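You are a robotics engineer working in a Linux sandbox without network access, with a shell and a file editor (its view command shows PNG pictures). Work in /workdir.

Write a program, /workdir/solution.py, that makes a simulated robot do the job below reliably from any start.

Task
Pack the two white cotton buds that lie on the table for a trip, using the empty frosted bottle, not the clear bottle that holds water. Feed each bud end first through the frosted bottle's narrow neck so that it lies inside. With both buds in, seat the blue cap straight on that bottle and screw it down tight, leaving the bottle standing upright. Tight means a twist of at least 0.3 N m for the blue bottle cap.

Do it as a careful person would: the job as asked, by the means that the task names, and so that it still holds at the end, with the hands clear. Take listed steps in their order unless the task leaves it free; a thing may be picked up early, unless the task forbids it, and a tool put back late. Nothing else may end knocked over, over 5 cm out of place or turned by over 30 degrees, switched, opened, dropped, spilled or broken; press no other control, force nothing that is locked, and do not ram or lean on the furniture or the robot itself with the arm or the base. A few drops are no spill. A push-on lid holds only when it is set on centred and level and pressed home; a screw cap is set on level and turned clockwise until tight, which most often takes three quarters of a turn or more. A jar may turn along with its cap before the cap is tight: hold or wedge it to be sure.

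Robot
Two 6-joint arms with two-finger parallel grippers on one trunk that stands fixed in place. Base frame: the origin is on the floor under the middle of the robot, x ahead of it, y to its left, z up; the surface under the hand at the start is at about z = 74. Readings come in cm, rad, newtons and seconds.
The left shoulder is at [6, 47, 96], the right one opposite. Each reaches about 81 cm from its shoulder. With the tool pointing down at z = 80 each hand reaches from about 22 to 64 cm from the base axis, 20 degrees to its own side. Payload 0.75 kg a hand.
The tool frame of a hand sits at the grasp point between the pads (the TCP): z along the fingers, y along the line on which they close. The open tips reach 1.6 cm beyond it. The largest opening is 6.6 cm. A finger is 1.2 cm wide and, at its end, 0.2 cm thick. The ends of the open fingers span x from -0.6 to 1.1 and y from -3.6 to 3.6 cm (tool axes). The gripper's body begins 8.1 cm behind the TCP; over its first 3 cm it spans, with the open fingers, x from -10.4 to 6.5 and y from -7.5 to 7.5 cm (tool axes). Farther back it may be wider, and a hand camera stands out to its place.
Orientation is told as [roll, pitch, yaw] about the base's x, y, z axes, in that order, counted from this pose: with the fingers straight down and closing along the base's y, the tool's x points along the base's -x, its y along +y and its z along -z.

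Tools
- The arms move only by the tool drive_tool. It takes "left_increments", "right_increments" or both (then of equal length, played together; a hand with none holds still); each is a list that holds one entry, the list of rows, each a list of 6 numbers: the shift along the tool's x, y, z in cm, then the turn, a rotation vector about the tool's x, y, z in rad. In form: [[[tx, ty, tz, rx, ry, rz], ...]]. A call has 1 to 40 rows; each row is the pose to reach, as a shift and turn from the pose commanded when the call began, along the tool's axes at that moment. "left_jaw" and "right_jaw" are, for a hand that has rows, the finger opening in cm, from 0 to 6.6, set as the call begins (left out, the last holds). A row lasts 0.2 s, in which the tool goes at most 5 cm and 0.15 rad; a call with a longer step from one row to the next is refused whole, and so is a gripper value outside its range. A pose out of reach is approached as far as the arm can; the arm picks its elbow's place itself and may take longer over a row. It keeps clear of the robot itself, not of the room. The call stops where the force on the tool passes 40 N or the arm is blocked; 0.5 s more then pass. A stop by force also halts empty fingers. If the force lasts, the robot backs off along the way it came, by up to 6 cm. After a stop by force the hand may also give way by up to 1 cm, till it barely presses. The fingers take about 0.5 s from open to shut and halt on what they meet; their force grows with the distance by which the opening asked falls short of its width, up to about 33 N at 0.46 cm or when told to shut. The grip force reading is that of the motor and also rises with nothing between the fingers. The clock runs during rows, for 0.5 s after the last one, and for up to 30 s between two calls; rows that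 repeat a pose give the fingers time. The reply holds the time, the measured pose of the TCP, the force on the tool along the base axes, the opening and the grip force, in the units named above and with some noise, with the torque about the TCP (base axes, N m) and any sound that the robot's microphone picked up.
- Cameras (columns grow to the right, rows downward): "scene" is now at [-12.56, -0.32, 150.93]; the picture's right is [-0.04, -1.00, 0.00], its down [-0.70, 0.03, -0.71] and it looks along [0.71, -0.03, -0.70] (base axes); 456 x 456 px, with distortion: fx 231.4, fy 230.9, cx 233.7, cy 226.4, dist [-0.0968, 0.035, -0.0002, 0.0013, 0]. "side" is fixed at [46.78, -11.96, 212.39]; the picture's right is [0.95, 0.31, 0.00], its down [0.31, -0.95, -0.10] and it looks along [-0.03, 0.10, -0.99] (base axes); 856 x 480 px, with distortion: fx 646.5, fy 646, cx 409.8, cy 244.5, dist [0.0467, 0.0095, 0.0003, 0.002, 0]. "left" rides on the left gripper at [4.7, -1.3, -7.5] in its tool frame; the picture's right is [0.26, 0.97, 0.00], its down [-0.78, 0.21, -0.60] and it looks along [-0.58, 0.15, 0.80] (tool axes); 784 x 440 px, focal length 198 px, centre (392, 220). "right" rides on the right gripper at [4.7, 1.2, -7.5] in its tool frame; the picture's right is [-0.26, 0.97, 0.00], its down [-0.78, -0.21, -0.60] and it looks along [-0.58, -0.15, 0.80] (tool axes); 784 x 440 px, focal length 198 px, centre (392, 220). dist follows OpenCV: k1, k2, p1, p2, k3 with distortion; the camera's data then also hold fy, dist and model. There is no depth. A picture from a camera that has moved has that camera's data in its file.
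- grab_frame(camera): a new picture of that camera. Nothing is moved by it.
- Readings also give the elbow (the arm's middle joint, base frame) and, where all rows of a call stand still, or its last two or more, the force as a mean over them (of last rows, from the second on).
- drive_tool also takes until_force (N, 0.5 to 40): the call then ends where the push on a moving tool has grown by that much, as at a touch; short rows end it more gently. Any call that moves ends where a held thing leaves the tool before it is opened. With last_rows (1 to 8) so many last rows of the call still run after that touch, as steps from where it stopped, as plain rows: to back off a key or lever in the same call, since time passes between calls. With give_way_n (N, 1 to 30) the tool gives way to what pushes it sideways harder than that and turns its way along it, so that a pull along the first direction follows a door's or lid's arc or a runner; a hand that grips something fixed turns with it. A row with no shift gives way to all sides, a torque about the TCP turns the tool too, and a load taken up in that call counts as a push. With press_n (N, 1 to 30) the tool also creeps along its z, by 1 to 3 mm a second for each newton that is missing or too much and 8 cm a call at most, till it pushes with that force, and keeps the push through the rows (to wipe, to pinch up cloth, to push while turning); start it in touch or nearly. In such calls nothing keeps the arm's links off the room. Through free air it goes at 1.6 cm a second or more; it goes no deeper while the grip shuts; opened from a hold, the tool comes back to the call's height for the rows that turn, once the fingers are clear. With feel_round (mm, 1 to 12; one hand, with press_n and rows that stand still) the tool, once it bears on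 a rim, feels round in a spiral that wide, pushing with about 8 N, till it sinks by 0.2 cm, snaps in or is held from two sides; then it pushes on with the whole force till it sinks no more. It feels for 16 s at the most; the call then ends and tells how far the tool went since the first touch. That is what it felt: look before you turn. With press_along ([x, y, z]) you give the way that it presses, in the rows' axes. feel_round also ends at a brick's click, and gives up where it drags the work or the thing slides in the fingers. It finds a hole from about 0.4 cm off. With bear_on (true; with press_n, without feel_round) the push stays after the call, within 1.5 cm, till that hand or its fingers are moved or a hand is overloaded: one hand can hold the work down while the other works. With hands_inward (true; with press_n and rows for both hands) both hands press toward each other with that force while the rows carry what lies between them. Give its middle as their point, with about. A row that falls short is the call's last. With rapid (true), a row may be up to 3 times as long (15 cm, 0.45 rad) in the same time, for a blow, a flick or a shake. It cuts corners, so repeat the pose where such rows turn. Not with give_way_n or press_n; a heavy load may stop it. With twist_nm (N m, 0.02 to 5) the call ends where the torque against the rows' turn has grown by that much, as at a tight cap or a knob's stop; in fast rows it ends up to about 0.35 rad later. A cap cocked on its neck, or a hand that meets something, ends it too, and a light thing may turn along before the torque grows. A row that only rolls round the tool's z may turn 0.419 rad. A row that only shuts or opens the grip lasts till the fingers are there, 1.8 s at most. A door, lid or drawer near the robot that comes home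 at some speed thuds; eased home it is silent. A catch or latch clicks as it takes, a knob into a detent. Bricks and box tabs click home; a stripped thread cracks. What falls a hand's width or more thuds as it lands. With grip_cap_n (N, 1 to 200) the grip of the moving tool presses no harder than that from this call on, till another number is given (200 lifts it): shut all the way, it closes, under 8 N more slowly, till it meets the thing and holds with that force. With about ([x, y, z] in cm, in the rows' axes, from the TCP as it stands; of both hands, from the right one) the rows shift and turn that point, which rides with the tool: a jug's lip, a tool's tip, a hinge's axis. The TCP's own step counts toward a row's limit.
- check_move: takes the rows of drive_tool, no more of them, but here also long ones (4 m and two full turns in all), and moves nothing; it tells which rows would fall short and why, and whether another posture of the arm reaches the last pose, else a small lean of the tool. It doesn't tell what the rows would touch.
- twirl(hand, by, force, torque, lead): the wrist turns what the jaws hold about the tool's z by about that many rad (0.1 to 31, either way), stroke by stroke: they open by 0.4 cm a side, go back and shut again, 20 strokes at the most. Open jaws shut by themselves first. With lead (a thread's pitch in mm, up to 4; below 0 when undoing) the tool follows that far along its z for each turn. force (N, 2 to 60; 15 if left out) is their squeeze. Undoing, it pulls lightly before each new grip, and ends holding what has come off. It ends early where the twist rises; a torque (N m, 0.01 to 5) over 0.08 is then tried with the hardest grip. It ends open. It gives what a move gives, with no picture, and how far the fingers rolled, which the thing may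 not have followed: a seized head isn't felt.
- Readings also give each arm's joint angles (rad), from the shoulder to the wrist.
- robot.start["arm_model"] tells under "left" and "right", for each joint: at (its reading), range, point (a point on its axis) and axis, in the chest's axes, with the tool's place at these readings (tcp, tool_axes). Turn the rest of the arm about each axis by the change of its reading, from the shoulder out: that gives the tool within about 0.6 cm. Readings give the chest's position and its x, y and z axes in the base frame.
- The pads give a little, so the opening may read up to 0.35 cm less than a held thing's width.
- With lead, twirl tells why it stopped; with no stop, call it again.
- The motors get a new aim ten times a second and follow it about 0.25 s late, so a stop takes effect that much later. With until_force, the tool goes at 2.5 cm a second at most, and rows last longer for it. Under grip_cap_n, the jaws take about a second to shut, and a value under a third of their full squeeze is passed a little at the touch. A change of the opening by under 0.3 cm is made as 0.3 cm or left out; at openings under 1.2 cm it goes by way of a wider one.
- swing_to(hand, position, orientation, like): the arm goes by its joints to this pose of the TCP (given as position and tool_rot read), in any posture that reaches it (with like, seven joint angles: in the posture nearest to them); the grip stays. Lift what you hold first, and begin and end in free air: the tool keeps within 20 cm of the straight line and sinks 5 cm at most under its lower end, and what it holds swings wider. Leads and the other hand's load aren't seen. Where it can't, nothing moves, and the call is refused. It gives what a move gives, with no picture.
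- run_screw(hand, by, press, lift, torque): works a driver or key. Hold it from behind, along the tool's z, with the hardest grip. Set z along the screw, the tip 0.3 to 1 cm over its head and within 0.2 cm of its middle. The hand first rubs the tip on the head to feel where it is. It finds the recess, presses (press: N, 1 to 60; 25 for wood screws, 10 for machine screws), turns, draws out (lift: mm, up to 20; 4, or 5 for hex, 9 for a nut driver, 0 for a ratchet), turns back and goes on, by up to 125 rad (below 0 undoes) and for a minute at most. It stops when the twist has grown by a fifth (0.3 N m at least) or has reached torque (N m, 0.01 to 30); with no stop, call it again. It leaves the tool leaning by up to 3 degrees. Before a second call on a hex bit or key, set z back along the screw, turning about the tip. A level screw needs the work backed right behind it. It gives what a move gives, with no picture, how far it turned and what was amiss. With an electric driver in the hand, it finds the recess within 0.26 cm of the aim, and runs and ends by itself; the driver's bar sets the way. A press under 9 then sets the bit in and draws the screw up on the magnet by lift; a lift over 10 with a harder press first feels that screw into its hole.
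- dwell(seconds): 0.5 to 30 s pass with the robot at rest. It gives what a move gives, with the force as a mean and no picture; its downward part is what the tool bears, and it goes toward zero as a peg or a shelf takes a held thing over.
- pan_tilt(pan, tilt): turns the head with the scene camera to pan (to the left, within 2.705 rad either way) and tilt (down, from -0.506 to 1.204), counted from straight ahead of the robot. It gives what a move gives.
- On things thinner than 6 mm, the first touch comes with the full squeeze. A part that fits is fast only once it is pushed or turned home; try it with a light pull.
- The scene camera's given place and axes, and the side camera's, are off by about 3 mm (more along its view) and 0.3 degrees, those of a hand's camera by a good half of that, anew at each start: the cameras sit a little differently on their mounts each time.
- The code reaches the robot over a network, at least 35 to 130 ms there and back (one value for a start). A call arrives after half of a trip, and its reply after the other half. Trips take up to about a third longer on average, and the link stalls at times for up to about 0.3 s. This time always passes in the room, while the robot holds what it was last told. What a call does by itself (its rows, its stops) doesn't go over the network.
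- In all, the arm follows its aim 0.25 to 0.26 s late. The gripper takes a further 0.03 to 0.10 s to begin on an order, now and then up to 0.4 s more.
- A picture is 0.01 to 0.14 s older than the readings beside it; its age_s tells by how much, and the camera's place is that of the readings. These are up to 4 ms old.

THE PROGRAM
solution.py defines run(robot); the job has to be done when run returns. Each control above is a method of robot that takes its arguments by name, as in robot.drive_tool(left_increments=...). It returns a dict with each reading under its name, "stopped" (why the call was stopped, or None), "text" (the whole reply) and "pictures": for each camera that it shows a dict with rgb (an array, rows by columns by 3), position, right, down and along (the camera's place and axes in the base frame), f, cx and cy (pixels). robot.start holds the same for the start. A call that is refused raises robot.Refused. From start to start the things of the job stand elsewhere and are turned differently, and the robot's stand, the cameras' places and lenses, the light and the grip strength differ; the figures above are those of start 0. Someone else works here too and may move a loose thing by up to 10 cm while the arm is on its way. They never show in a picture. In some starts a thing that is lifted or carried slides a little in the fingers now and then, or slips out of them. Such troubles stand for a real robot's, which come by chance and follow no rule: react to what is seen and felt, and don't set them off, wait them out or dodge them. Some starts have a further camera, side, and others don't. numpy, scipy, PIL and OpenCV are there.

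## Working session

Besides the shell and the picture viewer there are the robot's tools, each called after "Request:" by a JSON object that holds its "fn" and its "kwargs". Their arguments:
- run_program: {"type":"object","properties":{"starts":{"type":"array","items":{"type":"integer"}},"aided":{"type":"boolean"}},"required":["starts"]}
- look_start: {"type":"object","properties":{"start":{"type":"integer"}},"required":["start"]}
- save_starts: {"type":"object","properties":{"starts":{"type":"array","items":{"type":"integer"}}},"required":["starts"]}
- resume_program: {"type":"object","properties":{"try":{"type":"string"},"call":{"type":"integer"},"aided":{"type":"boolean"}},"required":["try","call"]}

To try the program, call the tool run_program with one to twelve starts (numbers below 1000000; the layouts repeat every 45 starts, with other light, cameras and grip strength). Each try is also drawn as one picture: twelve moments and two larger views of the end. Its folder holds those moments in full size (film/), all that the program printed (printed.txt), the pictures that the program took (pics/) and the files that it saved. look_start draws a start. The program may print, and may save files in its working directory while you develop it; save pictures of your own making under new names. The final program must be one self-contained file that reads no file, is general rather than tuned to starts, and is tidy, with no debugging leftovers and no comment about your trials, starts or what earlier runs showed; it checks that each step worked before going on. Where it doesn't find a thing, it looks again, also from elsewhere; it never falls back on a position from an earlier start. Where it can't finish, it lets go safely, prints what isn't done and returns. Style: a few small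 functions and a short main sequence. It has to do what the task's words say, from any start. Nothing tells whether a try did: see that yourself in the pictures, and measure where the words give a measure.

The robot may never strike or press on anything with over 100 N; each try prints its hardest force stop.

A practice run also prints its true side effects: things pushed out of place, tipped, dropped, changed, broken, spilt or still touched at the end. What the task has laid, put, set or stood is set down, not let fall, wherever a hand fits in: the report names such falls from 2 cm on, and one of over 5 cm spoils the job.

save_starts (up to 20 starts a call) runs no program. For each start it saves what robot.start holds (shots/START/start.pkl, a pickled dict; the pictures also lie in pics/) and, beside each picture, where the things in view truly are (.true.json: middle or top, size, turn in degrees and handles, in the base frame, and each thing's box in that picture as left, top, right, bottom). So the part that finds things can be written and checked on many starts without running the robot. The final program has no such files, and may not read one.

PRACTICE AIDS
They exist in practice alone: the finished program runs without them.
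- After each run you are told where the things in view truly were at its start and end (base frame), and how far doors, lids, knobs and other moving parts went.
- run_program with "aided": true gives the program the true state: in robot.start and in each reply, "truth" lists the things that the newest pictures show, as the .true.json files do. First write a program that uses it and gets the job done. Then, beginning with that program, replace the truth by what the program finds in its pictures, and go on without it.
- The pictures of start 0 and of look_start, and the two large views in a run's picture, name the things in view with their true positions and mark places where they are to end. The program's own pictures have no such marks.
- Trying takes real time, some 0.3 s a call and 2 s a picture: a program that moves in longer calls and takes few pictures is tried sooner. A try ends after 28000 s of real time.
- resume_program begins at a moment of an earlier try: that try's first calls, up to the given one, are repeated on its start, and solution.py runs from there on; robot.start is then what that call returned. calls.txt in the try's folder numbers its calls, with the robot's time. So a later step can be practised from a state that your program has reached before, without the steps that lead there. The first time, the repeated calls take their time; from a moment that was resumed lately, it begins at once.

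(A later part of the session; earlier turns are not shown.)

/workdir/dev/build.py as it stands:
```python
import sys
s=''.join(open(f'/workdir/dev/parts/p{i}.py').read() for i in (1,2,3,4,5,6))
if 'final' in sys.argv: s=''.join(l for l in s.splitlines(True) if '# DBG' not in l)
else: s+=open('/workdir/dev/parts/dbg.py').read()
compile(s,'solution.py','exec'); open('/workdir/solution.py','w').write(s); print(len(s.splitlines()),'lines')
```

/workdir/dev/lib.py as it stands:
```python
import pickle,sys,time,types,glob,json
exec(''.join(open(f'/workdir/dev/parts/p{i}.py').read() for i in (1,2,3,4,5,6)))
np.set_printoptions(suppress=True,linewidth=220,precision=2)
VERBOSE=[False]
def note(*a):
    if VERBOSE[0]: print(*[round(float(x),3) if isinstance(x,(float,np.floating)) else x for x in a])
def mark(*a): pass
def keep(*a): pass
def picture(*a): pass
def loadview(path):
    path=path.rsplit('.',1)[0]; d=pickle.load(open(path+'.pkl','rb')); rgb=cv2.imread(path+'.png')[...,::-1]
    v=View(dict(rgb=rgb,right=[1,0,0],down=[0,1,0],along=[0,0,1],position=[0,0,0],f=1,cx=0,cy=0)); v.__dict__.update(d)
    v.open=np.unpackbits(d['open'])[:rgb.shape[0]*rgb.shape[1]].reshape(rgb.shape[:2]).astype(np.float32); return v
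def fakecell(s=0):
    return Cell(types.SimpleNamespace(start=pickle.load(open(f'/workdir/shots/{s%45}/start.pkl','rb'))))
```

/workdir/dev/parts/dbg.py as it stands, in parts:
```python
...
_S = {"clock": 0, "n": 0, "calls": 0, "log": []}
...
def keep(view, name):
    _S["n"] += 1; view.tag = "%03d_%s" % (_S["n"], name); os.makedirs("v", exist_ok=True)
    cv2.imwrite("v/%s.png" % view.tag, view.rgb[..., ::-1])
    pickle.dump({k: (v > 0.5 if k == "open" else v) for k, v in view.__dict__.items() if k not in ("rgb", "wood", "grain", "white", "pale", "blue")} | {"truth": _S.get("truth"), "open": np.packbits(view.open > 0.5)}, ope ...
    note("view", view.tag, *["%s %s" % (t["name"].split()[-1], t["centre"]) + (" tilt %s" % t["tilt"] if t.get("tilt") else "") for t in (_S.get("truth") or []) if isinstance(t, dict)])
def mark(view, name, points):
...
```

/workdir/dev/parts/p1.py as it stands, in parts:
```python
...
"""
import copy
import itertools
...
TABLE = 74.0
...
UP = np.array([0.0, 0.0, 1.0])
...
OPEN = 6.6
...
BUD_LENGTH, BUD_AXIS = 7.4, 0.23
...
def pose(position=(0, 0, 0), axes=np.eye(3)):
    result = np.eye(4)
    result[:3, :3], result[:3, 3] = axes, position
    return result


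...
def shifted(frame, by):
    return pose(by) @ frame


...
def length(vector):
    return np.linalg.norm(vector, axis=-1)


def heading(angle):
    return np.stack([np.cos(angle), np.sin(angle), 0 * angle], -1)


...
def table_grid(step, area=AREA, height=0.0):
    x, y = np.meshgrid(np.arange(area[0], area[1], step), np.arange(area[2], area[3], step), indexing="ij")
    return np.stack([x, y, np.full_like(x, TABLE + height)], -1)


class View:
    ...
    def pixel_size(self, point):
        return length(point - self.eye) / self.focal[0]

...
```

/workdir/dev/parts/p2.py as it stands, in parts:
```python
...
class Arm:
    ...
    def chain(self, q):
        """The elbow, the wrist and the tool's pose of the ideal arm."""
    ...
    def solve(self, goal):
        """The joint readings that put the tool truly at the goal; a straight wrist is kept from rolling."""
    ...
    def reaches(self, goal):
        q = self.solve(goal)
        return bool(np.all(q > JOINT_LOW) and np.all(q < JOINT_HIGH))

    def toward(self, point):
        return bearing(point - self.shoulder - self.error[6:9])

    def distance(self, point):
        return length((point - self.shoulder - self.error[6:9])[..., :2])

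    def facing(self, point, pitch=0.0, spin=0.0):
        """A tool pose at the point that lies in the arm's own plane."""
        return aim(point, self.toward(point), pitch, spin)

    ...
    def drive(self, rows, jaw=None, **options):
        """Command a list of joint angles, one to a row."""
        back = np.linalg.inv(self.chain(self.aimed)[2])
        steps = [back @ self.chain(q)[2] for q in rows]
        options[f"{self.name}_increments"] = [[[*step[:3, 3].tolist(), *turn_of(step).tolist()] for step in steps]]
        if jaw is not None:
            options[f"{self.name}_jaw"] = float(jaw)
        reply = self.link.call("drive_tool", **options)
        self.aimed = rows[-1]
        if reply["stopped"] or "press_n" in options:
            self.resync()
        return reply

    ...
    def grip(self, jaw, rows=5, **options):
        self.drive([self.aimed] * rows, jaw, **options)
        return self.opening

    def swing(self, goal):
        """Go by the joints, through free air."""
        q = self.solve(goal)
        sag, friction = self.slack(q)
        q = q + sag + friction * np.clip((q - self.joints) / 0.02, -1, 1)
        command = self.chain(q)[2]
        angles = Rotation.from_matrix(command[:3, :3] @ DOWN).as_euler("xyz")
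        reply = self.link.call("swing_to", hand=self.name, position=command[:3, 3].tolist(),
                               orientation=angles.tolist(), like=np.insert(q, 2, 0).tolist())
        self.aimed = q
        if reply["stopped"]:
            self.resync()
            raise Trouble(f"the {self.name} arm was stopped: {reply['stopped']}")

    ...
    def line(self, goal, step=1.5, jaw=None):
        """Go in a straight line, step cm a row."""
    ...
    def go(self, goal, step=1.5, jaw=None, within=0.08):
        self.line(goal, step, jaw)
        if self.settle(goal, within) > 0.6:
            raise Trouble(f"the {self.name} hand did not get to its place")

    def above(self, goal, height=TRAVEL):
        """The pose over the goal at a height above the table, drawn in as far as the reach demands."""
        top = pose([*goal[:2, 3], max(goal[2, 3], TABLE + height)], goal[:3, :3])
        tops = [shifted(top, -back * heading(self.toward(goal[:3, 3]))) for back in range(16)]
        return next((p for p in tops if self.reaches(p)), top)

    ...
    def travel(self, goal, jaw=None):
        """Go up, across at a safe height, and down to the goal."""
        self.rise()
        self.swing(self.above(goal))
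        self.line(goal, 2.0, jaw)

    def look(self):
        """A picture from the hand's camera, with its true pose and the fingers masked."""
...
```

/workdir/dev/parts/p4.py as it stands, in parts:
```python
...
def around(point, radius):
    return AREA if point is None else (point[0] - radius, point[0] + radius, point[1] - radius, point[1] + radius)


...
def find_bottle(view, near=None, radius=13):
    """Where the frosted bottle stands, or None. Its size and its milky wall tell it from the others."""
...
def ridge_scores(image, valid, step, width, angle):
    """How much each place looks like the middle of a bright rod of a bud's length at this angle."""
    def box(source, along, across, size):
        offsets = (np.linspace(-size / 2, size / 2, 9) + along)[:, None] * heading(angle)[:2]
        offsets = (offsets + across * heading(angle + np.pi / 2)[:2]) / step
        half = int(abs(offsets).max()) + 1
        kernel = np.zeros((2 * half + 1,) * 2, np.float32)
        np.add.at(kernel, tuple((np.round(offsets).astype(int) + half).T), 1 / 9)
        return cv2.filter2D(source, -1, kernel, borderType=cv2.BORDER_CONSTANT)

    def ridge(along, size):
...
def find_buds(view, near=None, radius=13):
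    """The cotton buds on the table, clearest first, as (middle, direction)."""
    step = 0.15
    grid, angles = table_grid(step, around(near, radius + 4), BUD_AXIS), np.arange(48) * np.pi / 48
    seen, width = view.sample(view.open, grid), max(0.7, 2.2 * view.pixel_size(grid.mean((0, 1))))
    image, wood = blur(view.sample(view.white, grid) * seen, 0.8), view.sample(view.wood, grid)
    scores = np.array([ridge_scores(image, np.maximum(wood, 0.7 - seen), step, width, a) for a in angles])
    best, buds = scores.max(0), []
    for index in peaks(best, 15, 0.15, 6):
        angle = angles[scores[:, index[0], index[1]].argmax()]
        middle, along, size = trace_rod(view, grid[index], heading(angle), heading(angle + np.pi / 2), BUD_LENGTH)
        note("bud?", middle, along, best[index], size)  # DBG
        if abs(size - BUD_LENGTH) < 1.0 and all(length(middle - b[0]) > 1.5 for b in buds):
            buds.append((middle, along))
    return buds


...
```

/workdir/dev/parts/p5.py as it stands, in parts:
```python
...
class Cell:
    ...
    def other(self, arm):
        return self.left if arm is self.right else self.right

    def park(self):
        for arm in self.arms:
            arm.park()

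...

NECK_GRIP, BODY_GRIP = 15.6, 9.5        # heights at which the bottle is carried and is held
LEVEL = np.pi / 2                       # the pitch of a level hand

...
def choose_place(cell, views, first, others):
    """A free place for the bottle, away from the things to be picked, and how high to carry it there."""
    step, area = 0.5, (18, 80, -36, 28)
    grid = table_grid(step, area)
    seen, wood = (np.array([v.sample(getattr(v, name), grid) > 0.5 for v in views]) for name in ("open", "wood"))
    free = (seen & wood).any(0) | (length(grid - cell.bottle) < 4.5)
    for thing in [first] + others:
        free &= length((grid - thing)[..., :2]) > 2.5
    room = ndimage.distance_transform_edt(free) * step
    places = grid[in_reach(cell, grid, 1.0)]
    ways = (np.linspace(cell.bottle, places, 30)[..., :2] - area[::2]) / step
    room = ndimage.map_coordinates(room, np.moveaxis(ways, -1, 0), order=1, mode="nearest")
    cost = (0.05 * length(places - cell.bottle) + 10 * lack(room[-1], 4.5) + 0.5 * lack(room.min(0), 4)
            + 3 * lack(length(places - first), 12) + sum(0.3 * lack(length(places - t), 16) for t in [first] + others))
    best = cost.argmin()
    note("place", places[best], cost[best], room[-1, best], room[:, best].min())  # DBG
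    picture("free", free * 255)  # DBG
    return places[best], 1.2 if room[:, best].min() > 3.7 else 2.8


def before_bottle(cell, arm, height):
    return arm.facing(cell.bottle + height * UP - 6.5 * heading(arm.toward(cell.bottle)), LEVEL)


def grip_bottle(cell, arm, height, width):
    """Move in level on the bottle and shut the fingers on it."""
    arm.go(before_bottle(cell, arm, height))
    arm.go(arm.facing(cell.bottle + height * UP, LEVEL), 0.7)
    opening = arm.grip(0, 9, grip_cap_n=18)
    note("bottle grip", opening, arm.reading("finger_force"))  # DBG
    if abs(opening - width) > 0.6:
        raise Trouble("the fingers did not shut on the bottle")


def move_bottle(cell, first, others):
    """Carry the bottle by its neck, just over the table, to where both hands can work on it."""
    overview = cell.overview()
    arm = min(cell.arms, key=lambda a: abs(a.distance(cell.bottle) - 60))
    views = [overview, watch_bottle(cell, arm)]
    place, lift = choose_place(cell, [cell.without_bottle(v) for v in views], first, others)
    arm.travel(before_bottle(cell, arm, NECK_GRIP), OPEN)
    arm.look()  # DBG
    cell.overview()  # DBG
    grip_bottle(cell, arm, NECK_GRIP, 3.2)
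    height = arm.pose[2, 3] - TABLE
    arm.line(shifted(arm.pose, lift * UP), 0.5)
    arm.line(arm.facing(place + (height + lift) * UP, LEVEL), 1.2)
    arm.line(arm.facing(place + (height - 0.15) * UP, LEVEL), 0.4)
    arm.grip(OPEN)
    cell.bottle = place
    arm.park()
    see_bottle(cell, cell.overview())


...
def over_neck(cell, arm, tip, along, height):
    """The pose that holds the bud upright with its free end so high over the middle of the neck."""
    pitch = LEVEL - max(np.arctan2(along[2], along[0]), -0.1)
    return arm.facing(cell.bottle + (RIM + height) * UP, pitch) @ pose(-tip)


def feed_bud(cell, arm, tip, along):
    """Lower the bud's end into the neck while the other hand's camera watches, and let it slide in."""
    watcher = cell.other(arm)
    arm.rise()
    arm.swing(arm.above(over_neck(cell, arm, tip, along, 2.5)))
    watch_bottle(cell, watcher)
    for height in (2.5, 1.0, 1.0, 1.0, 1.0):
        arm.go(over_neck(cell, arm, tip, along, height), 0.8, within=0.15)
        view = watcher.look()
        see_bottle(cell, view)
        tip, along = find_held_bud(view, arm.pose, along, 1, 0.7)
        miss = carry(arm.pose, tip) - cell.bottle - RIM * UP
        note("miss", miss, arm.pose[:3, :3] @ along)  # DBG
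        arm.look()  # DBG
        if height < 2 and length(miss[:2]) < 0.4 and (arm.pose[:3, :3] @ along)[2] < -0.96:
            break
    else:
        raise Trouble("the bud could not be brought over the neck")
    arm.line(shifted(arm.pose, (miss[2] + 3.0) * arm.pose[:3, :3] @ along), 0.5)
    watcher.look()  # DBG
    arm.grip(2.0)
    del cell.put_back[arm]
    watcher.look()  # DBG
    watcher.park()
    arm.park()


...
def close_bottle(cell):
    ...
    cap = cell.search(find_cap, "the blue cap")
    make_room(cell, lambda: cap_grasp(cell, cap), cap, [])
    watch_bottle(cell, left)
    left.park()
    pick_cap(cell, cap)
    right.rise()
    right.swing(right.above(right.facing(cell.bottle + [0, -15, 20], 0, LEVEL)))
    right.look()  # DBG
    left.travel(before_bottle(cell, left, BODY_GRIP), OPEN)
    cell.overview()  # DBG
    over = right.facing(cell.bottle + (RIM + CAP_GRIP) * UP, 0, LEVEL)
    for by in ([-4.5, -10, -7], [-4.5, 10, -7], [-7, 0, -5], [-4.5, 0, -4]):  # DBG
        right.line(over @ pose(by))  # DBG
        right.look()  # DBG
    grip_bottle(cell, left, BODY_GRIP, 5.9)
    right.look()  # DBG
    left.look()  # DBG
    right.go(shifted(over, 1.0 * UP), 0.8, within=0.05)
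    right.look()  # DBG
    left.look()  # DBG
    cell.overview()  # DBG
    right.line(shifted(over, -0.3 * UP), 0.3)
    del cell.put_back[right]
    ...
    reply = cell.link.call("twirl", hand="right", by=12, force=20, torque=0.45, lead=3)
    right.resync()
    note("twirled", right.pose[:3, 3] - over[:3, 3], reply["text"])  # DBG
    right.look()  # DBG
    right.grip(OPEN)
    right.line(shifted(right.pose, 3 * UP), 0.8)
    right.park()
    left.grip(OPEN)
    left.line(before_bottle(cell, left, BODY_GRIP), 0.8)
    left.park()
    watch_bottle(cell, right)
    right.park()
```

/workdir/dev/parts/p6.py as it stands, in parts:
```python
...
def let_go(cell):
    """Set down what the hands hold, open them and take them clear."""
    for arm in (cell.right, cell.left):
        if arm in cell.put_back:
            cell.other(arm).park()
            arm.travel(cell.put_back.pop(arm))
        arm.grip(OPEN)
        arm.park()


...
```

View /tmp/a.png

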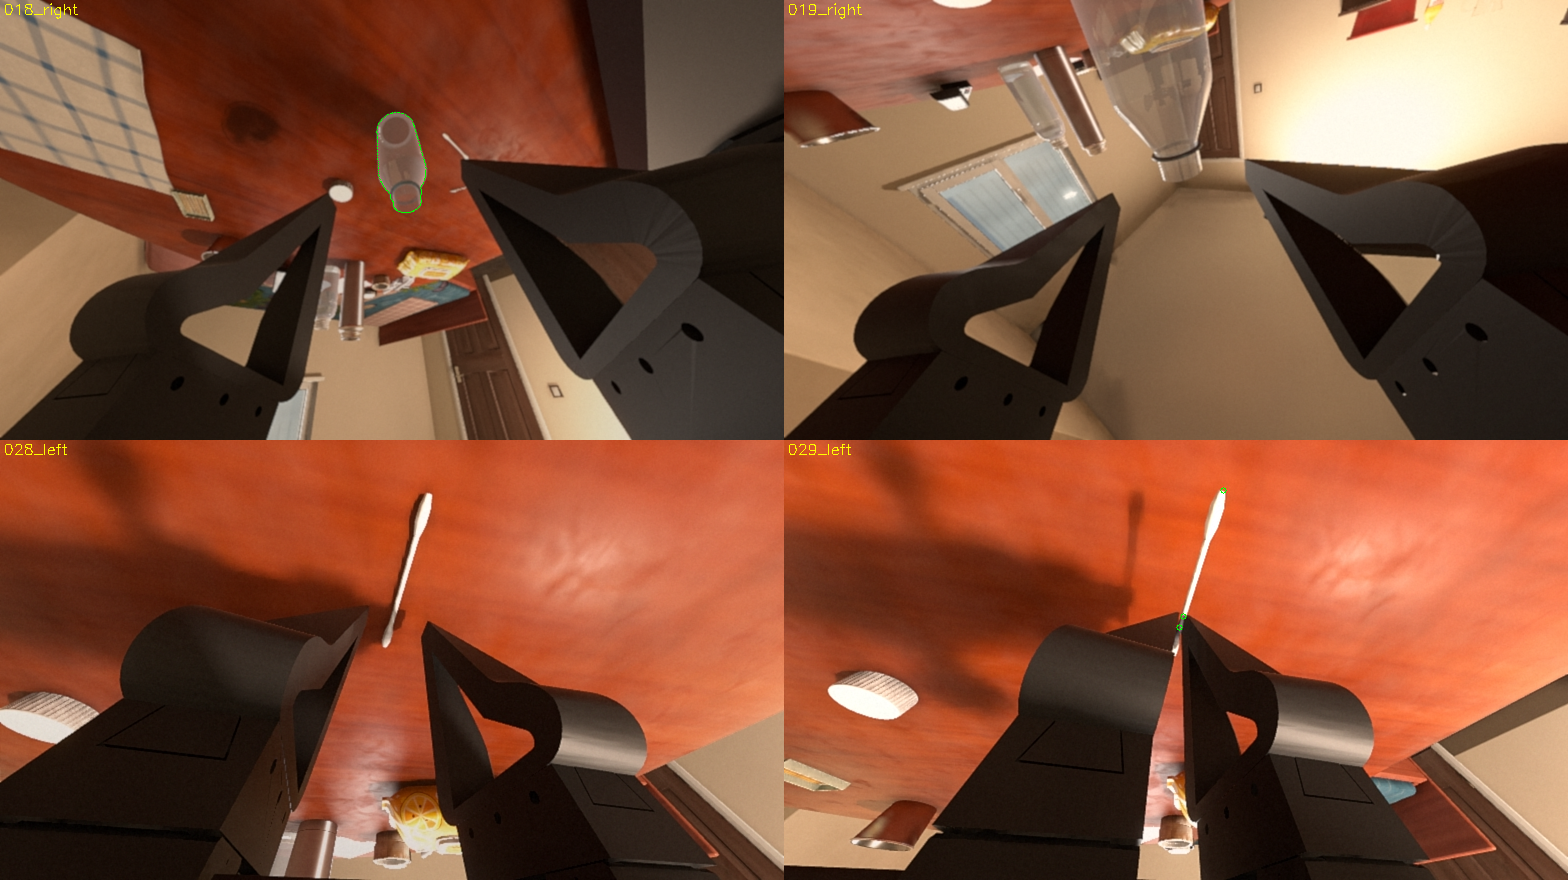

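```bash
cd /workdir/dev; cat > ed.py <<'EOF'
def ed(n,*pairs):
    f=f'/workdir/dev/parts/{n}.py'; s=open(f).read()
    for a,b in zip(pairs[::2],pairs[1::2]):
        assert s.count(a)==1,(n,s.count(a),a); s=s.replace(a,b)
    open(f,'w').write(s)
EOF
python - <<'EOF'
from ed import ed
ed('p2','''    def swing(self, goal):
        """Go by the joints, through free air."""
        q = self.solve(goal)
''','''    def swing(self, goal):
        """Go by the joints through free air, in two parts where the hand would dip on the way."""
        q = self.solve(goal)
        halfway = self.chain((self.joints + q) / 2 + self.error[:6])[2]
        dip = min(self.pose[2, 3], goal[2, 3]) - halfway[2, 3]
        if dip > 3 and self.reaches(shifted(halfway, dip * UP)):
            self.swing(shifted(halfway, dip * UP))
''')
ed('p4','''        if abs(size - BUD_LENGTH) < 1.0 and all(length(middle - b[0]) > 1.5 for b in buds):
            buds.append((middle, along))
''','''        fits = abs(size - BUD_LENGTH) < 1.0
        if not fits and view.pixel_size(middle) > 0.25 and best[index] > 0.18:
            middle, fits = grid[index], True
        if fits and all(length(middle - b[0]) > 2.5 for b in buds):
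            buds.append((middle, along))
''','''    step = 0.15
    grid, angles = table_grid(step, around(near, radius + 4), BUD_AXIS), np.arange(48) * np.pi / 48
''','''    step = 0.15
    grid, angles = table_grid(step, around(near, radius + 4), BUD_AXIS), np.arange(48) * np.pi / 48
''','''        offsets = (offsets + across * heading(angle + np.pi / 2)[:2]) / step
        half = int(abs(offsets).max()) + 1
        kernel = np.zeros((2 * half + 1,) * 2, np.float32)
        np.add.at(kernel, tuple((np.round(offsets).astype(int) + half).T), 1 / 9)
        return cv2.filter2D(source, -1, kernel, borderType=cv2.BORDER_CONSTANT)
''','''        offsets = np.round((offsets + across * heading(angle + np.pi / 2)[:2]) / step).astype(int) + margin
        return sum(source[i:i + rows, j:j + columns] for i, j in offsets) / 9
''','''    def box(source''','''    margin, (rows, columns) = int(7 / step), image.shape
    image, valid = np.pad(image, margin), np.pad(valid, margin)

    def box(source''')
ed('p5','''NECK_GRIP, BODY_GRIP = 15.6, 9.5        # heights at which the bottle is carried and is held
''','''BODY_GRIP = 9.7                         # the height at which the bottle is held
''','''    return places[best], 1.2 if room[:, best].min() > 3.7 else 2.8
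''','''    return places[best], 1.6 if room[:, best].min() > 3.7 else 3.8
''','''def before_bottle(cell, arm, height):
    return arm.facing(cell.bottle + height * UP - 6.5 * heading(arm.toward(cell.bottle)), LEVEL)


def grip_bottle(cell, arm, height, width):
    """Move in level on the bottle and shut the fingers on it."""
    arm.go(before_bottle(cell, arm, height))
    arm.go(arm.facing(cell.bottle + height * UP, LEVEL), 0.7)
''','''def before_bottle(cell, arm, pitch):
    return arm.facing(cell.bottle + BODY_GRIP * UP, pitch) @ pose([0, 0, -6.5])


def grip_bottle(cell, arm, pitch):
    """Move in on the bottle's body from the side and shut the fingers on it."""
    arm.go(before_bottle(cell, arm, pitch), within=0.15)
    arm.go(arm.facing(cell.bottle + BODY_GRIP * UP, pitch), 0.7, within=0.25)
    arm.look()  # DBG
''','''    if abs(opening - width) > 0.6:''','''    if opening < 5.2:''',
'''    """Carry the bottle by its neck, just over the table, to where both hands can work on it."""
    overview = cell.overview()
    arm = min(cell.arms, key=lambda a: abs(a.distance(cell.bottle) - 60))
''','''    """Carry the bottle, just over the table, to where both hands can work on it."""
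    overview = cell.overview()
    arm = cell.right if 38 < cell.right.distance(cell.bottle) < 76 else cell.left
    pitch = LEVEL - (0.4 if arm is cell.right and cell.bottle[0] < 36 else 0)
''','''    arm.travel(before_bottle(cell, arm, NECK_GRIP), OPEN)
''','''    arm.travel(before_bottle(cell, arm, pitch), OPEN)
''','''    grip_bottle(cell, arm, NECK_GRIP, 3.2)
    height = arm.pose[2, 3] - TABLE
    arm.line(shifted(arm.pose, lift * UP), 0.5)
    arm.line(arm.facing(place + (height + lift) * UP, LEVEL), 1.2)
    arm.line(arm.facing(place + (height - 0.15) * UP, LEVEL), 0.4)
    arm.grip(OPEN)
    cell.bottle = place
''','''    grip_bottle(cell, arm, pitch)
    height = arm.pose[2, 3] - TABLE
    cell.overview()  # DBG
    arm.line(shifted(arm.pose, lift * UP), 0.5)
    cell.overview()  # DBG
    arm.line(arm.facing(place + (height + lift) * UP, pitch), 1.2)
    cell.overview()  # DBG
    arm.line(arm.facing(place + (height - 0.15) * UP, pitch), 0.4)
    cell.overview()  # DBG
    arm.grip(OPEN)
    cell.bottle = place
    arm.line(before_bottle(cell, arm, pitch) if arm.reaches(before_bottle(cell, arm, pitch)) else arm.pose, 1.0)
''','left.travel(before_bottle(cell, left, BODY_GRIP), OPEN)','left.travel(before_bottle(cell, left, LEVEL), OPEN)',
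'grip_bottle(cell, left, BODY_GRIP, 5.9)','grip_bottle(cell, left, LEVEL)','left.line(before_bottle(cell, left, BODY_GRIP), 0.8)','left.line(before_bottle(cell, left, LEVEL), 0.8)',
'''    free = (seen & wood).any(0) | ''','''    free = seen.any(0) & ~(seen & ~wood).any(0) | ''',
'''    arm.swing(arm.above(over_neck(cell, arm, tip, along, 2.5)))
''','''    arm.look()  # DBG
    arm.swing(arm.above(over_neck(cell, arm, tip, along, 2.5)))
    arm.look()  # DBG
''')
ed('p2','''        if reply["stopped"] or "press_n" in options:
''','''        if reply["stopped"] or "press_n" in options:
''')
ed('p6','''        if arm in cell.put_back:
            cell.other(arm).park()
            arm.travel(cell.put_back.pop(arm))
''','''        place = cell.put_back.pop(arm, None)
        if place is not None and arm.opening > 0.15:
            cell.other(arm).park()
            with contextlib.suppress(Trouble):
                arm.travel(place)
''','tries=3','tries=5')
ed('p1','import copy','import contextlib\nimport copy')
ed('dbg','''for t in (_S.get("truth") or []) if isinstance(t, dict)])''','''for t in sorted(_S.get("truth") or [], key=lambda t: t["name"]) if t["name"] in ("cotton bud", "frosted bottle", "blue bottle cap")])''',
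'''(" tilt %s" % t["tilt"] if t.get("tilt") else "")''','''(" t%s" % t["tilt"] if t.get("tilt") else "") + (" y%s" % t["yaw"] if "cap" in t["name"] or "bottle" in t["name"] else "")''')
EOF
python build.py; OMP_NUM_THREADS=1 python - <<'EOF'
from lib import *
VERBOSE[0]=True
v=loadview('/workdir/runs/007_start0/v/015_scene.png'); t=time.time(); print(find_buds(v)); print(time.time()-t)
t=time.time(); print(find_bottle(v)); print(time.time()-t)
EOF
```

```text
1139 lines
bud? [53.9  15.93 74.23] [0.76 0.65 0.  ] 0.582 7.9
bud? [49.03 -5.32 74.23] [-0.  1.  0.] 0.234 4.55
bud? [49.03 -5.34 74.23] [-0.  1.  0.] 0.182 4.55
[(array([53.9 , 15.93, 74.23]), array([0.76, 0.65, 0.  ])), (array([49.1 , -4.4 , 74.23]), array([-0.,  1.,  0.]))]
0.5586593151092529
bottle? [ 62. -17.  74.] 0.883 [ 62.37 -16.76  74.  ] 0.846 0.721
[ 62.37 -16.76  74.  ]
0.28018879890441895
```

Request:
{"fn": "run_program", "kwargs": {"starts": [0,19,33,7,27,12], "aided": true}}

```text
start 0: the program ran to its end; ended at 278 s after 191 calls; force stops 0; side effects: none; picture: runs/008_start0/film.png
truly, at the start (base frame, cm): cotton bud middle [48.7, -3.8, 74.2], turned 92.0 degrees; frosted bottle middle [62.5, -16.5, 82.1], turned -78.0 degrees; cotton bud middle [53.5, 16.1, 74.2], turned 40.0 degrees; blue bottle cap middle [50.8, -18.0, 74.8], turned -180.0 degrees
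truly, at the end (base frame, cm): cotton bud middle [48.7, -3.8, 74.2], turned 92.0 degrees; frosted bottle middle [39.8, -6.8, 82.1], turned -55.0 degrees; cotton bud middle [57.4, 2.2, 74.2], turned -17.0 degrees; battery middle [50.5, -56.0, 74.5], turned 90.0 degrees; battery middle [53.0, -56.0, 74.5], turned -100.0 degrees; used battery box middle [48.0, -65.5, 76.2], turned -180.0 degrees
truly, parts that move: wipe pack lid turns from 0 (shut) to 150 (open) degrees: -0 at the start, -0 to -0 on the way, -0 at the end
the bud is not seen in the fingers
swing_to was refused: it found no way there; nothing moved
swing_to was refused: it found no way there; nothing moved
the left arm was stopped: stopped (left hand): the held thing left the tool; the commanded pose is now the measured one
swing_to was refused: it found no way there; nothing moved
Not done: packing the first bud, packing the second bud, screwing the cap on

start 19: the program ran to its end; ended at 266 s after 189 calls; force stops 0; side effects: none; picture: runs/008_start19/film.png
truly, at the start (base frame, cm): cotton bud middle [31.0, 24.7, 74.2], turned -10.0 degrees; frosted bottle middle [37.3, 4.7, 82.1], turned -16.0 degrees; cotton bud middle [37.1, 33.9, 74.2], turned -151.0 degrees
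truly, at the end (base frame, cm): cotton bud middle [31.0, 24.7, 74.2], turned -10.0 degrees; frosted bottle middle [48.4, -12.9, 82.1], turned -37.0 degrees; cotton bud middle [37.3, 33.0, 74.2], turned -151.0 degrees; battery middle [50.5, -51.0, 74.5], turned 90.0 degrees; used battery box middle [48.0, -60.5, 76.2], turned -180.0 degrees; battery middle [53.0, -51.0, 74.5], turned -100.0 degrees
truly, parts that move: wipe pack lid turns from 0 (shut) to 150 (open) degrees: -0 at the start, -0 to -0 on the way, -0 at the end
swing_to was refused: it found no way there; nothing moved
swing_to was refused: it found no way there; nothing moved
swing_to was refused: it found no way there; nothing moved
the left arm was stopped: stopped in row 6 (left hand): the held thing left the tool; the commanded pose is now the measured one
swing_to was refused: it found no way there; nothing moved
Not done: packing the first bud, packing the second bud, screwing the cap on

start 33: the program ran to its end; ended at 289 s after 200 calls; force stops 0; side effects: none; picture: runs/008_start33/film.png
truly, at the start (base frame, cm): cotton bud middle [35.8, 17.0, 74.2], turned 91.0 degrees; frosted bottle middle [40.8, 7.2, 82.1], turned -180.0 degrees; cotton bud middle [39.3, 26.9, 74.2], turned 150.0 degrees; blue bottle cap middle [31.5, -8.0, 74.8], turned 180.0 degrees; white bottle cap middle [56.5, 7.0, 74.8], turned 180.0 degrees
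truly, at the end (base frame, cm): cotton bud middle [35.8, 17.0, 74.2], turned 91.0 degrees; frosted bottle middle [47.2, -12.6, 82.2], turned 162.0 degrees; cotton bud middle [52.5, 24.4, 74.2], turned -61.0 degrees; used battery box middle [48.0, -55.5, 76.2], turned 180.0 degrees; battery middle [50.5, -46.0, 74.5], turned 90.0 degrees; battery middle [53.0, -46.0, 74.5], turned -100.0 degrees; wipe pack lid middle [64.5, 46.5, 79.0], turned to -0.0 degrees (shut 0.0, open 150.0)
truly, parts that move: wipe pack lid turns from 0 (shut) to 150 (open) degrees: -0 at the start, -0 to -0 on the way, -0 at the end
the left arm was stopped: stopped (left hand): the held thing left the tool; the commanded pose is now the measured one
swing_to was refused: it found no way there; nothing moved
swing_to was refused: it found no way there; nothing moved
swing_to was refused: it found no way there; nothing moved
the left arm was stopped: stopped in row 9 (left hand): the held thing left the tool; the commanded pose is now the measured one
Not done: packing the first bud, packing the second bud, screwing the cap on

start 7: the program ran to its end; ended at 286 s after 198 calls; force stops 0; side effects: none; picture: runs/008_start7/film.png
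truly, at the start (base frame, cm): cotton bud middle [48.2, -2.4, 74.2], turned -111.0 degrees; frosted bottle middle [48.8, -16.6, 82.1], turned 141.0 degrees; cotton bud middle [35.9, 11.9, 74.2], turned -59.0 degrees; blue bottle cap middle [35.0, -26.0, 74.8], turned -180.0 degrees; white bottle cap middle [60.0, -11.0, 74.8], turned -180.0 degrees
truly, at the end (base frame, cm): cotton bud middle [49.1, -2.5, 74.2], turned -91.0 degrees; frosted bottle middle [48.8, -16.6, 82.1], turned 141.0 degrees; cotton bud middle [37.5, 12.6, 74.2], turned -73.0 degrees; used battery box middle [48.0, -60.5, 76.2], turned -180.0 degrees; battery middle [50.5, -51.0, 74.5], turned 90.0 degrees; battery middle [53.0, -51.0, 74.5], turned -100.0 degrees; blue bottle cap middle [35.0, -26.0, 74.8], turned -180.0 degrees
truly, parts that move: wipe pack lid turns from 0 (shut) to 150 (open) degrees: -0 at the start, -0 to -0 on the way, -0 at the end
swing_to was refused: it found no way there; nothing moved
swing_to was refused: it found no way there; nothing moved
the bud is not seen in the fingers
the left arm was stopped: stopped in row 6 (left hand): the held thing left the tool; the commanded pose is now the measured one
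the bud is not seen in the fingers
Not done: packing the first bud, packing the second bud, screwing the cap on

start 27: the program ran to its end; ended at 82 s after 66 calls; force stops 0; side effects: none; picture: runs/008_start27/film.png
truly, at the start (base frame, cm): cotton bud middle [42.9, 7.9, 74.2], turned 117.0 degrees; frosted bottle middle [26.0, -3.5, 82.1], turned -86.0 degrees; cotton bud middle [30.7, 20.6, 74.2], turned 51.0 degrees; blue bottle cap middle [29.9, -13.0, 74.8], turned 180.0 degrees
truly, at the end (base frame, cm): cotton bud middle [42.9, 7.9, 74.2], turned 117.0 degrees; frosted bottle middle [26.0, -3.5, 82.1], turned -86.0 degrees; cotton bud middle [30.7, 20.6, 74.2], turned 51.0 degrees; blue bottle cap middle [29.9, -13.0, 74.8], turned 180.0 degrees; white bottle cap middle [54.9, 2.0, 74.8], turned 180.0 degrees
truly, parts that move: wipe pack lid turns from 0 (shut) to 150 (open) degrees: -0 at the start, -0 to -0 on the way, -0 at the end
the right hand did not get to its place
tion.py", line 343, in line
    stopped = self.drive(rows[i:i + 38] + rows[-1:] * 2 * (i + 38 >= len(rows)), jaw)["stopped"]
              ~~~~~~~~~~^^^^^^^^^^^^^^^^^^^^^^^^^^^^^^^^^^^^^^^^^^^^^^^^^^^^^^^^^^^^^
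  File "solution.py", line 293, in drive
    reply = self.link.call("drive_tool", **options)
  File "solution.py", line 193, in call
    raise Trouble(f"{name} was refused: {refusal}") from None
<run_path>.Trouble: drive_tool was refused: row 1 steps farther than a row can; nothing moved

start 12: the program ran to its end; ended at 384 s after 281 calls; force stops 0; side effects: none; picture: runs/008_start12/film.png
truly, at the start (base frame, cm): cotton bud middle [33.4, 11.9, 74.2], turned -96.0 degrees; frosted bottle middle [39.8, -9.4, 82.1], turned 107.0 degrees; cotton bud middle [31.1, 19.2, 74.2], turned -28.0 degrees; blue bottle cap middle [31.0, -13.0, 74.8], turned -180.0 degrees
truly, at the end (base frame, cm): cotton bud middle [33.4, 11.9, 74.2], turned -96.0 degrees; frosted bottle middle [39.8, -9.4, 82.1], turned 107.0 degrees; cotton bud middle [31.3, 19.5, 74.2], turned -27.0 degrees; battery middle [50.5, -51.0, 74.5], turned 90.0 degrees; used battery box middle [48.0, -60.5, 76.2], turned -180.0 degrees; battery middle [53.0, -51.0, 74.5], turned -100.0 degrees
truly, parts that move: wipe pack lid turns from 0 (shut) to 150 (open) degrees: -0 at the start, -0 to -0 on the way, -0 at the end
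the bud is not seen in the fingers
the bud is not seen in the fingers
the bud is not seen in the fingers
the bud is not seen in the fingers
the bud is not seen in the fingers
Not done: packing the first bud, packing the second bud, screwing the cap on
```

```bash
cd /workdir/runs; cat > /workdir/dev/lg <<'EOF'
#!/bin/bash
# lg RUN [grep-pattern]
sed -n '/STEP packing the first/,$p' /workdir/runs/$1/log.txt | sed -e 's/  */ /g' -e 's/, 74.2\]/]/g' -e 's/; the commanded pose.*//' | grep -E "${2:-.}" | cut -c1-${3:-170}
EOF
chmod +x /workdir/dev/lg; /workdir/dev/lg 008_start12 | grep -v settle | sed -n 8,52p; echo; /workdir/dev/lg 008_start27 | sed -n 12,26p; for s in 0 19 33 7; do echo == $s; /workdir/dev/lg 008_start$s "TROUBLE|held\?|pinched|bottle grip" 130; done
```

```text
 49.6 #44 bud? [33.83 11.98 74.23] [0.1 0.99 0. ] 0.175 7.35
 49.6 #45 view 016_scene bud [33.4, 11.9] bud [31.1, 19.2] bottle [39.8, -9.4, 82.1] y107.0
 49.6 #45 bud? [31.67 19.31 74.23] [-0.89 0.46 0. ] 0.448 7.45
 49.6 #45 bud? [33.84 11.99 74.23] [0.1 0.99 0. ] 0.424 7.35
 49.6 #45 bud? [33.84 11.98 74.23] [0.1 0.99 0. ] 0.18 7.3
 49.6 #45 cap? [ 31.4 -12.8 74. ] 1.0 [ 31.37 -12.73 74. ] 1.0 0.122
 62.8 #47 line left [33.47 18.37 82. ] err [ 0. -0.14 0.15] 0.005 q [ 0.81 0.39 1.87 -0.01 0.89 0.32]
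 63.8 #49 view 017_left cap [31.0, -13.0, 74.8] y-180.0 bud [33.4, 11.9] bud [31.1, 19.2] bottle [39.8, -9.4, 82.1] y107.0
 63.8 #49 bud? [31.37 19.39 74.23] [-0.88 0.47 0. ] 0.664 7.45
 63.8 #49 bud? [33.64 12.07 74.23] [0.11 0.99 0. ] 0.442 7.5
 63.8 #49 bud grasp left [33.13 18.45 75.6 ] [-0.88 0.47 0. ] [ 0. 0. -1.]
 66.2 #50 line left [33.13 18.45 76.8 ] err [ 0.1 -0.09 0.1 ] 0.001 q [ 0.81 0.51 1.9 -0.01 0.75 0.31]
 70.0 #54 view 018_left cap [31.0, -13.0, 74.8] y-180.0 bud [33.4, 11.9] bud [31.1, 19.2] bottle [39.8, -9.4, 82.1] y107.0
 72.1 #55 line left [33.13 18.45 75.25] err [-0.02 -0.06 0.3 ] 0.002 q [ 0.82 0.54 1.91 -0.01 0.71 0.31]
 72.1 #55 on table [-0.02 -0.06 -0.05] [-2.1, 2.8, 13.1]
 73.8 #56 pinched [-0.02 -0.09 -0.05] 0.37 32.5
 75.8 #57 line left [33.13 18.45 79. ] err [-0.08 0.15 -0.23] 0.005 q [ 0.81 0.46 1.9 -0.01 0.8 0.31]
 76.8 #59 view 019_left cap [31.0, -13.0, 74.8] y-180.0 bud [33.4, 11.9] bud [31.0, 19.4, 77.5] bottle [39.8, -9.4, 82.1] y107.0
 76.8 #59 held? 1.011 [-0.01] [0.07] 5.0 [5.75 0.06 1.37] [1. 0. 0.]
 79.9 #60 line left [ 33.07 18.58 103. ] err [-0.01 0.05 -0.14] 0.002 q [ 0.81 0.12 1.52 -0.01 1.52 0.31]
 81.0 #62 view 020_left cap [31.0, -13.0, 74.8] y-180.0 bud [33.4, 11.9] bud [31.0, 19.5, 101.6] bottle [39.8, -9.4, 82.1] y107.0
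 86.0 #66 view 021_left cap [31.0, -13.0, 74.8] y-180.0 bud [33.4, 11.9] bud [39.5, -9.3, 100.8] t89 bottle [39.8, -9.4, 82.1] y107.0
 88.8 #69 view 022_right cap [31.0, -13.0, 74.8] y-180.0 bud [33.4, 11.9] bud [39.5, -9.3, 100.7] t89 bottle [39.8, -9.4, 82.1] y107.0
 88.8 #69 bottle? [39.29 -9.55 74. ] 0.965 [39.79 -9.25 74. ] 0.94 0.688
 91.3 #70 line left [39.09 -8.08 98.55] err [-0.02 0.03 -0.1 ] 0.01 q [ 1.03 0.58 1.68 -0.02 -0.67 -0.01]
 92.3 #72 view 023_right cap [31.0, -13.0, 74.8] y-180.0 bud [33.4, 11.9] bud [39.7, -9.3, 96.3] t89 bottle [39.8, -9.4, 82.1] y107.0
 92.3 #72 bottle? [39.39 -9.65 74. ] 0.949 [39.81 -9.27 74. ] 0.942 0.698
 92.3 #72 held? 0.249 [0.02] [0.05] 4.3 [ 5.4 -0. 1.3] [1. 0. 0.]
 92.3 #72 miss [-0.06 0.16 2.62] [ 0. 0.01 -1. ]
 93.8 #74 view 024_left cap [31.0, -13.0, 74.8] y-180.0 bud [33.4, 11.9] bud [39.7, -9.3, 96.2] t89 bottle [39.8, -9.4, 82.1] y107.0
 95.2 #75 line left [39.16 -8.18 96.71] err [-0.01 0.03 -0.23] 0.008 q [ 1.03 0.63 1.68 -0.02 -0.7 -0.01]
 97.6 #78 view 025_right cap [31.0, -13.0, 74.8] y-180.0 bud [33.4, 11.9] bud [39.8, -9.5, 94.7] t90 bottle [39.8, -9.4, 82.1] y107.0
 97.6 #78 bottle? [39.41 -9.67 74. ] 0.929 [39.79 -9.29 74. ] 0.933 0.686
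 97.6 #78 held? 0.003 [-0.35] [0.76] 2.8 [3.93 0. 2. ] [ 0.95 -0. 0.32]
 97.6 #78 TROUBLE the bud is not seen in the fingers
 102.8 #81 line left [ 39.15 -8.23 103. ] err [ 0.06 0.04 -0.27] 0.005 q [ 1.03 0.51 1.65 -0. -0.56 -0.01]
 110.4 #84 line left [33.13 18.45 75.6 ] err [-0.03 0.09 0.08] 0.008 q [ 0.81 0.53 1.91 -0.01 0.71 0.32]
 116.0 #86 line left [ 33.12 18.52 103. ] err [-0.03 0.19 -0.16] 0.004 q [ 0.81 0.12 1.52 -0.01 1.52 0.32]
 117.6 #88 view 026_scene bud [33.4, 11.9] bud [31.1, 19.3] bottle [39.8, -9.4, 82.1] y107.0
 117.6 #88 bottle? [39.8 -9.2 74. ] 1.0 [39.68 -9.15 74. ] 1.0 0.728
 117.6 #89 view 027_scene bud [33.4, 11.9] bud [31.1, 19.3] bottle [39.8, -9.4, 82.1] y107.0
 117.6 #89 bud? [33.83 11.95 74.23] [0.1 0.99 0. ] 0.437 7.35
 117.6 #89 bud? [31.61 19.47 74.23] [-0.89 0.46 0. ] 0.421 7.7
 117.6 #90 view 028_scene bud [33.4, 11.9] bud [31.1, 19.3] bottle [39.8, -9.4, 82.1] y107.0
 117.6 #90 bud? [33.83 11.97 74.23] [0.1 0.99 0. ] 0.444 7.3

 62.9 #49 view 018_right cap [29.9, -13.0, 74.8] y180.0 bud [42.9, 7.9] bud [30.7, 20.6] bottle [26.0, -3.5, 82.1] y-86.0
 62.9 #49 bottle? [26.34 -3.22 74. ] 0.999 [26.13 -3.27 74. ] 1.0 0.68
 62.9 #49 place [ 46. -17. 74.] 1.701 12.042 3.013
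 68.2 #51 line right [23.74 -8.76 86.23] err [-0.09 -0.17 -0.27] 0.013 q [ 1.16 0.31 2.54 -0.02 -0.9 0.04]
 69.3 #53 view 019_right cap [29.9, -13.0, 74.8] y180.0 bud [42.9, 7.9] bud [30.7, 20.6] bottle [26.0, -3.5, 82.1] y-86.0
 69.3 #54 view 020_scene cap [29.9, -13.0, 74.8] y180.0 bud [42.9, 7.9] bud [30.7, 20.6] bottle [26.0, -3.5, 82.1] y-86.0
 70.9 #55 line right [23.74 -8.76 86.23] err [ 0.14 -0.04 -0.08] 0.01 q [ 1.16 0.31 2.54 -0.01 -0.91 0.04]
 72.3 #56 settle [-0.02 0.13 0.15] 0.008 need [-0.15 -1.1 1.75 -9.63 -4.45 0.5 ] pull [ 0. 0.81 -4.82 4.57 9.84 0. ] fr 16.848
 73.7 #57 settle [-0.07 -0.03 -0.06] 0.002 need [-2.8 -0.68 1.6 -2.82 7.12 0.39] pull [ 3.57 0. 6.95 0. -2.28 0. ] fr 16.866
 75.2 #58 >> drive_tool None ["right hand out of reach, approached as far as the arm can: row 4 (row 4: the arm would meet the robot's body; short by 0.6 cm and 0.0 rad)"
 75.2 #58 line right [26.13 -3.27 83.7 ] err [-1.77 -4.08 1.52] 0.006 q [ 1.16 0.37 2.48 -0.02 -0.91 0.04]
 76.0 #59 >> drive_tool None ["right hand out of reach, approached as far as the arm can: row 1 (row 1: the arm would meet the robot's body; short by 1.1 cm and 0.017 rad
 76.0 #59 settle [-1.75 -4.06 1.52] 0.006 need [ 2.44 118.12 -169.79 6.27 45.81 -3.92] pull [ 0.42 132.92 175.03 5.55 51.16 0. ] fr 17.183
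 76.8 #60 >> drive_tool None ["right hand out of reach, approached as far as the arm can: row 1 (row 1: the arm would meet the robot's body; short by 1.2 cm and 0.017 rad
 76.8 #60 settle [-1.74 -4.04 1.53] 0.006 need [ 2.85 117.11 -169.04 6.76 47.08 -3.98] pull [ 4.44 192.92 235.03 11.83 96.97 0. ] fr 17.183
== 0
 83.7 #63 bottle grip 5.58 14.9
 120.2 #85 pinched [ 0.04 0.01 -0.03] 0.0 24.9
 123.3 #88 held? 0.001 [-0.1] [0.05] 5.1 [ 3.42 -0.54 1.37] [ 0.97 -0.24 0. ]
 123.3 #88 TROUBLE the bud is not seen in the fingers
 147.1 #104 pinched [ 0.14 -0.11 -0.05] 0.36 33.1
 150.2 #107 held? 1.136 [-0.04] [0.09] 4.45 [ 5.7 -0.02 1.37] [ 1. -0.01 -0. ]
 156.4 #112 TROUBLE swing_to was refused: it found no way there; nothing moved
 185.9 #130 pinched [ 0.28 -0.01 -0.02] 0.36 33.1
 189.0 #133 held? 0.993 [-0.06] [0.13] 4.6 [5.8 0.01 1.37] [ 1. -0. -0.]
 195.3 #138 TROUBLE swing_to was refused: it found no way there; nothing moved
 224.9 #156 pinched [ 0.07 -0.09 -0.03] 0.36 33.0
 227.9 #159 held? 1.132 [-0.04] [0.09] 4.45 [ 5.7 -0.02 1.37] [ 1. -0. 0.]
 234.3 #163 TROUBLE the left arm was stopped: stopped (left hand): the held thing left the tool
 255.7 #178 pinched [ 0.24 -0.07 0.15] 0.33 33.0
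 258.9 #181 held? 1.232 [0.02] [-0.01] 5.15 [5.07 0.08 4.03] [0.88 0.01 0.48]
 263.1 #185 TROUBLE swing_to was refused: it found no way there; nothing moved
== 19
 79.5 #61 bottle grip 5.54 16.8
 116.0 #84 pinched [ 0.08 0.01 -0.12] 0.39 25.7
 119.2 #87 held? 0.814 [0.04] [-0.1] 4.55 [ 5.75 -0.04 1.37] [ 1. -0. -0.]
 123.4 #91 TROUBLE swing_to was refused: it found no way there; nothing moved
 151.4 #109 pinched [-0.01 -0.01 -0.13] 0.39 25.7
 154.6 #112 held? 0.822 [0.02] [-0.07] 4.45 [ 5.65 -0.03 1.37] [ 1. -0. -0.]
 158.8 #116 TROUBLE swing_to was refused: it found no way there; nothing moved
 186.4 #134 pinched [ 0.03 0.12 -0.15] 0.39 25.6
 189.6 #137 held? 0.824 [-0.01] [0.03] 4.55 [5.75 0.01 1.37] [ 1. -0. -0.]
 193.8 #141 TROUBLE swing_to was refused: it found no way there; nothing moved
 221.3 #159 pinched [ 0.04 0.06 -0.12] 0.39 26.2
 223.5 #160 TROUBLE the left arm was stopped: stopped in row 6 (left hand): the held thing left the tool
 246.2 #176 pinched [ 0.04 0.11 -0.14] 0.39 26.3
 249.4 #179 held? 0.782 [0.02] [-0.08] 4.55 [ 5.7 -0.04 1.37] [ 1. -0. 0.]
 253.6 #183 TROUBLE swing_to was refused: it found no way there; nothing moved
== 33
 84.4 #62 bottle grip 5.49 15.9
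 121.1 #86 pinched [ 0.05 -0.11 -0.06] 0.36 33.5
 124.2 #89 held? 0.912 [-0.01] [0.08] 5.15 [5.88 0.08 1.37] [1. 0. 0.]
 129.8 #93 TROUBLE the left arm was stopped: stopped (left hand): the held thing left the tool
 158.7 #114 pinched [ 0.03 0.13 -0.08] 0.36 33.7
 161.8 #117 held? 0.81 [-0.04] [0.2] 4.15 [5.95 0.07 1.37] [ 1. -0. 0.]
 168.0 #122 TROUBLE swing_to was refused: it found no way there; nothing moved
 198.0 #140 pinched [-0.04 0.05 -0.08] 0.36 32.7
 201.1 #143 held? 0.856 [-0.04] [0.18] 4.15 [5.8 0.07 1.37] [ 1. 0. -0.]
 207.2 #148 TROUBLE swing_to was refused: it found no way there; nothing moved
 236.9 #166 pinched [ 0.1 0.05 -0.1 ] 0.36 33.2
 240.0 #169 held? 0.843 [-0.06] [0.19] 4.25 [5.88 0.04 1.37] [1. 0. 0.]
 246.1 #174 TROUBLE swing_to was refused: it found no way there; nothing moved
 275.9 #192 pinched [-0.02 0.05 -0.1 ] 0.36 32.8
 279.1 #195 held? 0.867 [-0.04] [0.16] 4.2 [5.8 0.06 1.37] [ 1. 0. -0.]
 282.0 #196 TROUBLE the left arm was stopped: stopped in row 9 (left hand): the held thing left the tool
== 7
 86.2 #63 pinched [ 0.35 -0.17 0.03] 0.34 27.1
 89.4 #66 held? 1.052 [0.02] [-0.2] 5.1 [ 5.51 -0.12 3.31] [ 0.94 -0. 0.34]
 93.5 #70 TROUBLE swing_to was refused: it found no way there; nothing moved
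 135.8 #96 pinched [ 0.31 -0.17 0.06] 0.38 27.6
 139.0 #99 held? 1.11 [-0.03] [-0.06] 4.95 [ 5.32 -0.11 3.24] [ 0.94 -0. 0.34]
 143.1 #103 TROUBLE swing_to was refused: it found no way there; nothing moved
 180.5 #127 pinched [-0.13 -0.29 -0.07] 0.38 27.0
 183.5 #130 held? 1.104 [0.] [0.09] 5.25 [5.85 0.1 1.37] [ 1. 0. -0.]
 200.0 #144 held? 0.043 [-0.04] [0.55] 6.05 [ 6.37 -0. 1.49] [ 0.99 -0. -0.11]
 200.0 #144 TROUBLE the bud is not seen in the fingers
 237.5 #167 pinched [-0.26 -0.22 -0.07] 0.38 26.2
 240.6 #170 held? 1.019 [0.02] [0.06] 5.35 [5.9 0.08 1.37] [ 1. -0. -0.]
 242.9 #171 TROUBLE the left arm was stopped: stopped in row 6 (left hand): the held thing left the tool
 266.3 #188 pinched [-0.09 -0.27 -0.07] 0.38 27.0
 269.3 #191 held? 1.163 [-0.01] [0.09] 7.45 [5.8 0.03 1.37] [ 1. -0.01 -0. ]
 269.3 #191 TROUBLE the bud is not seen in the fingers
```

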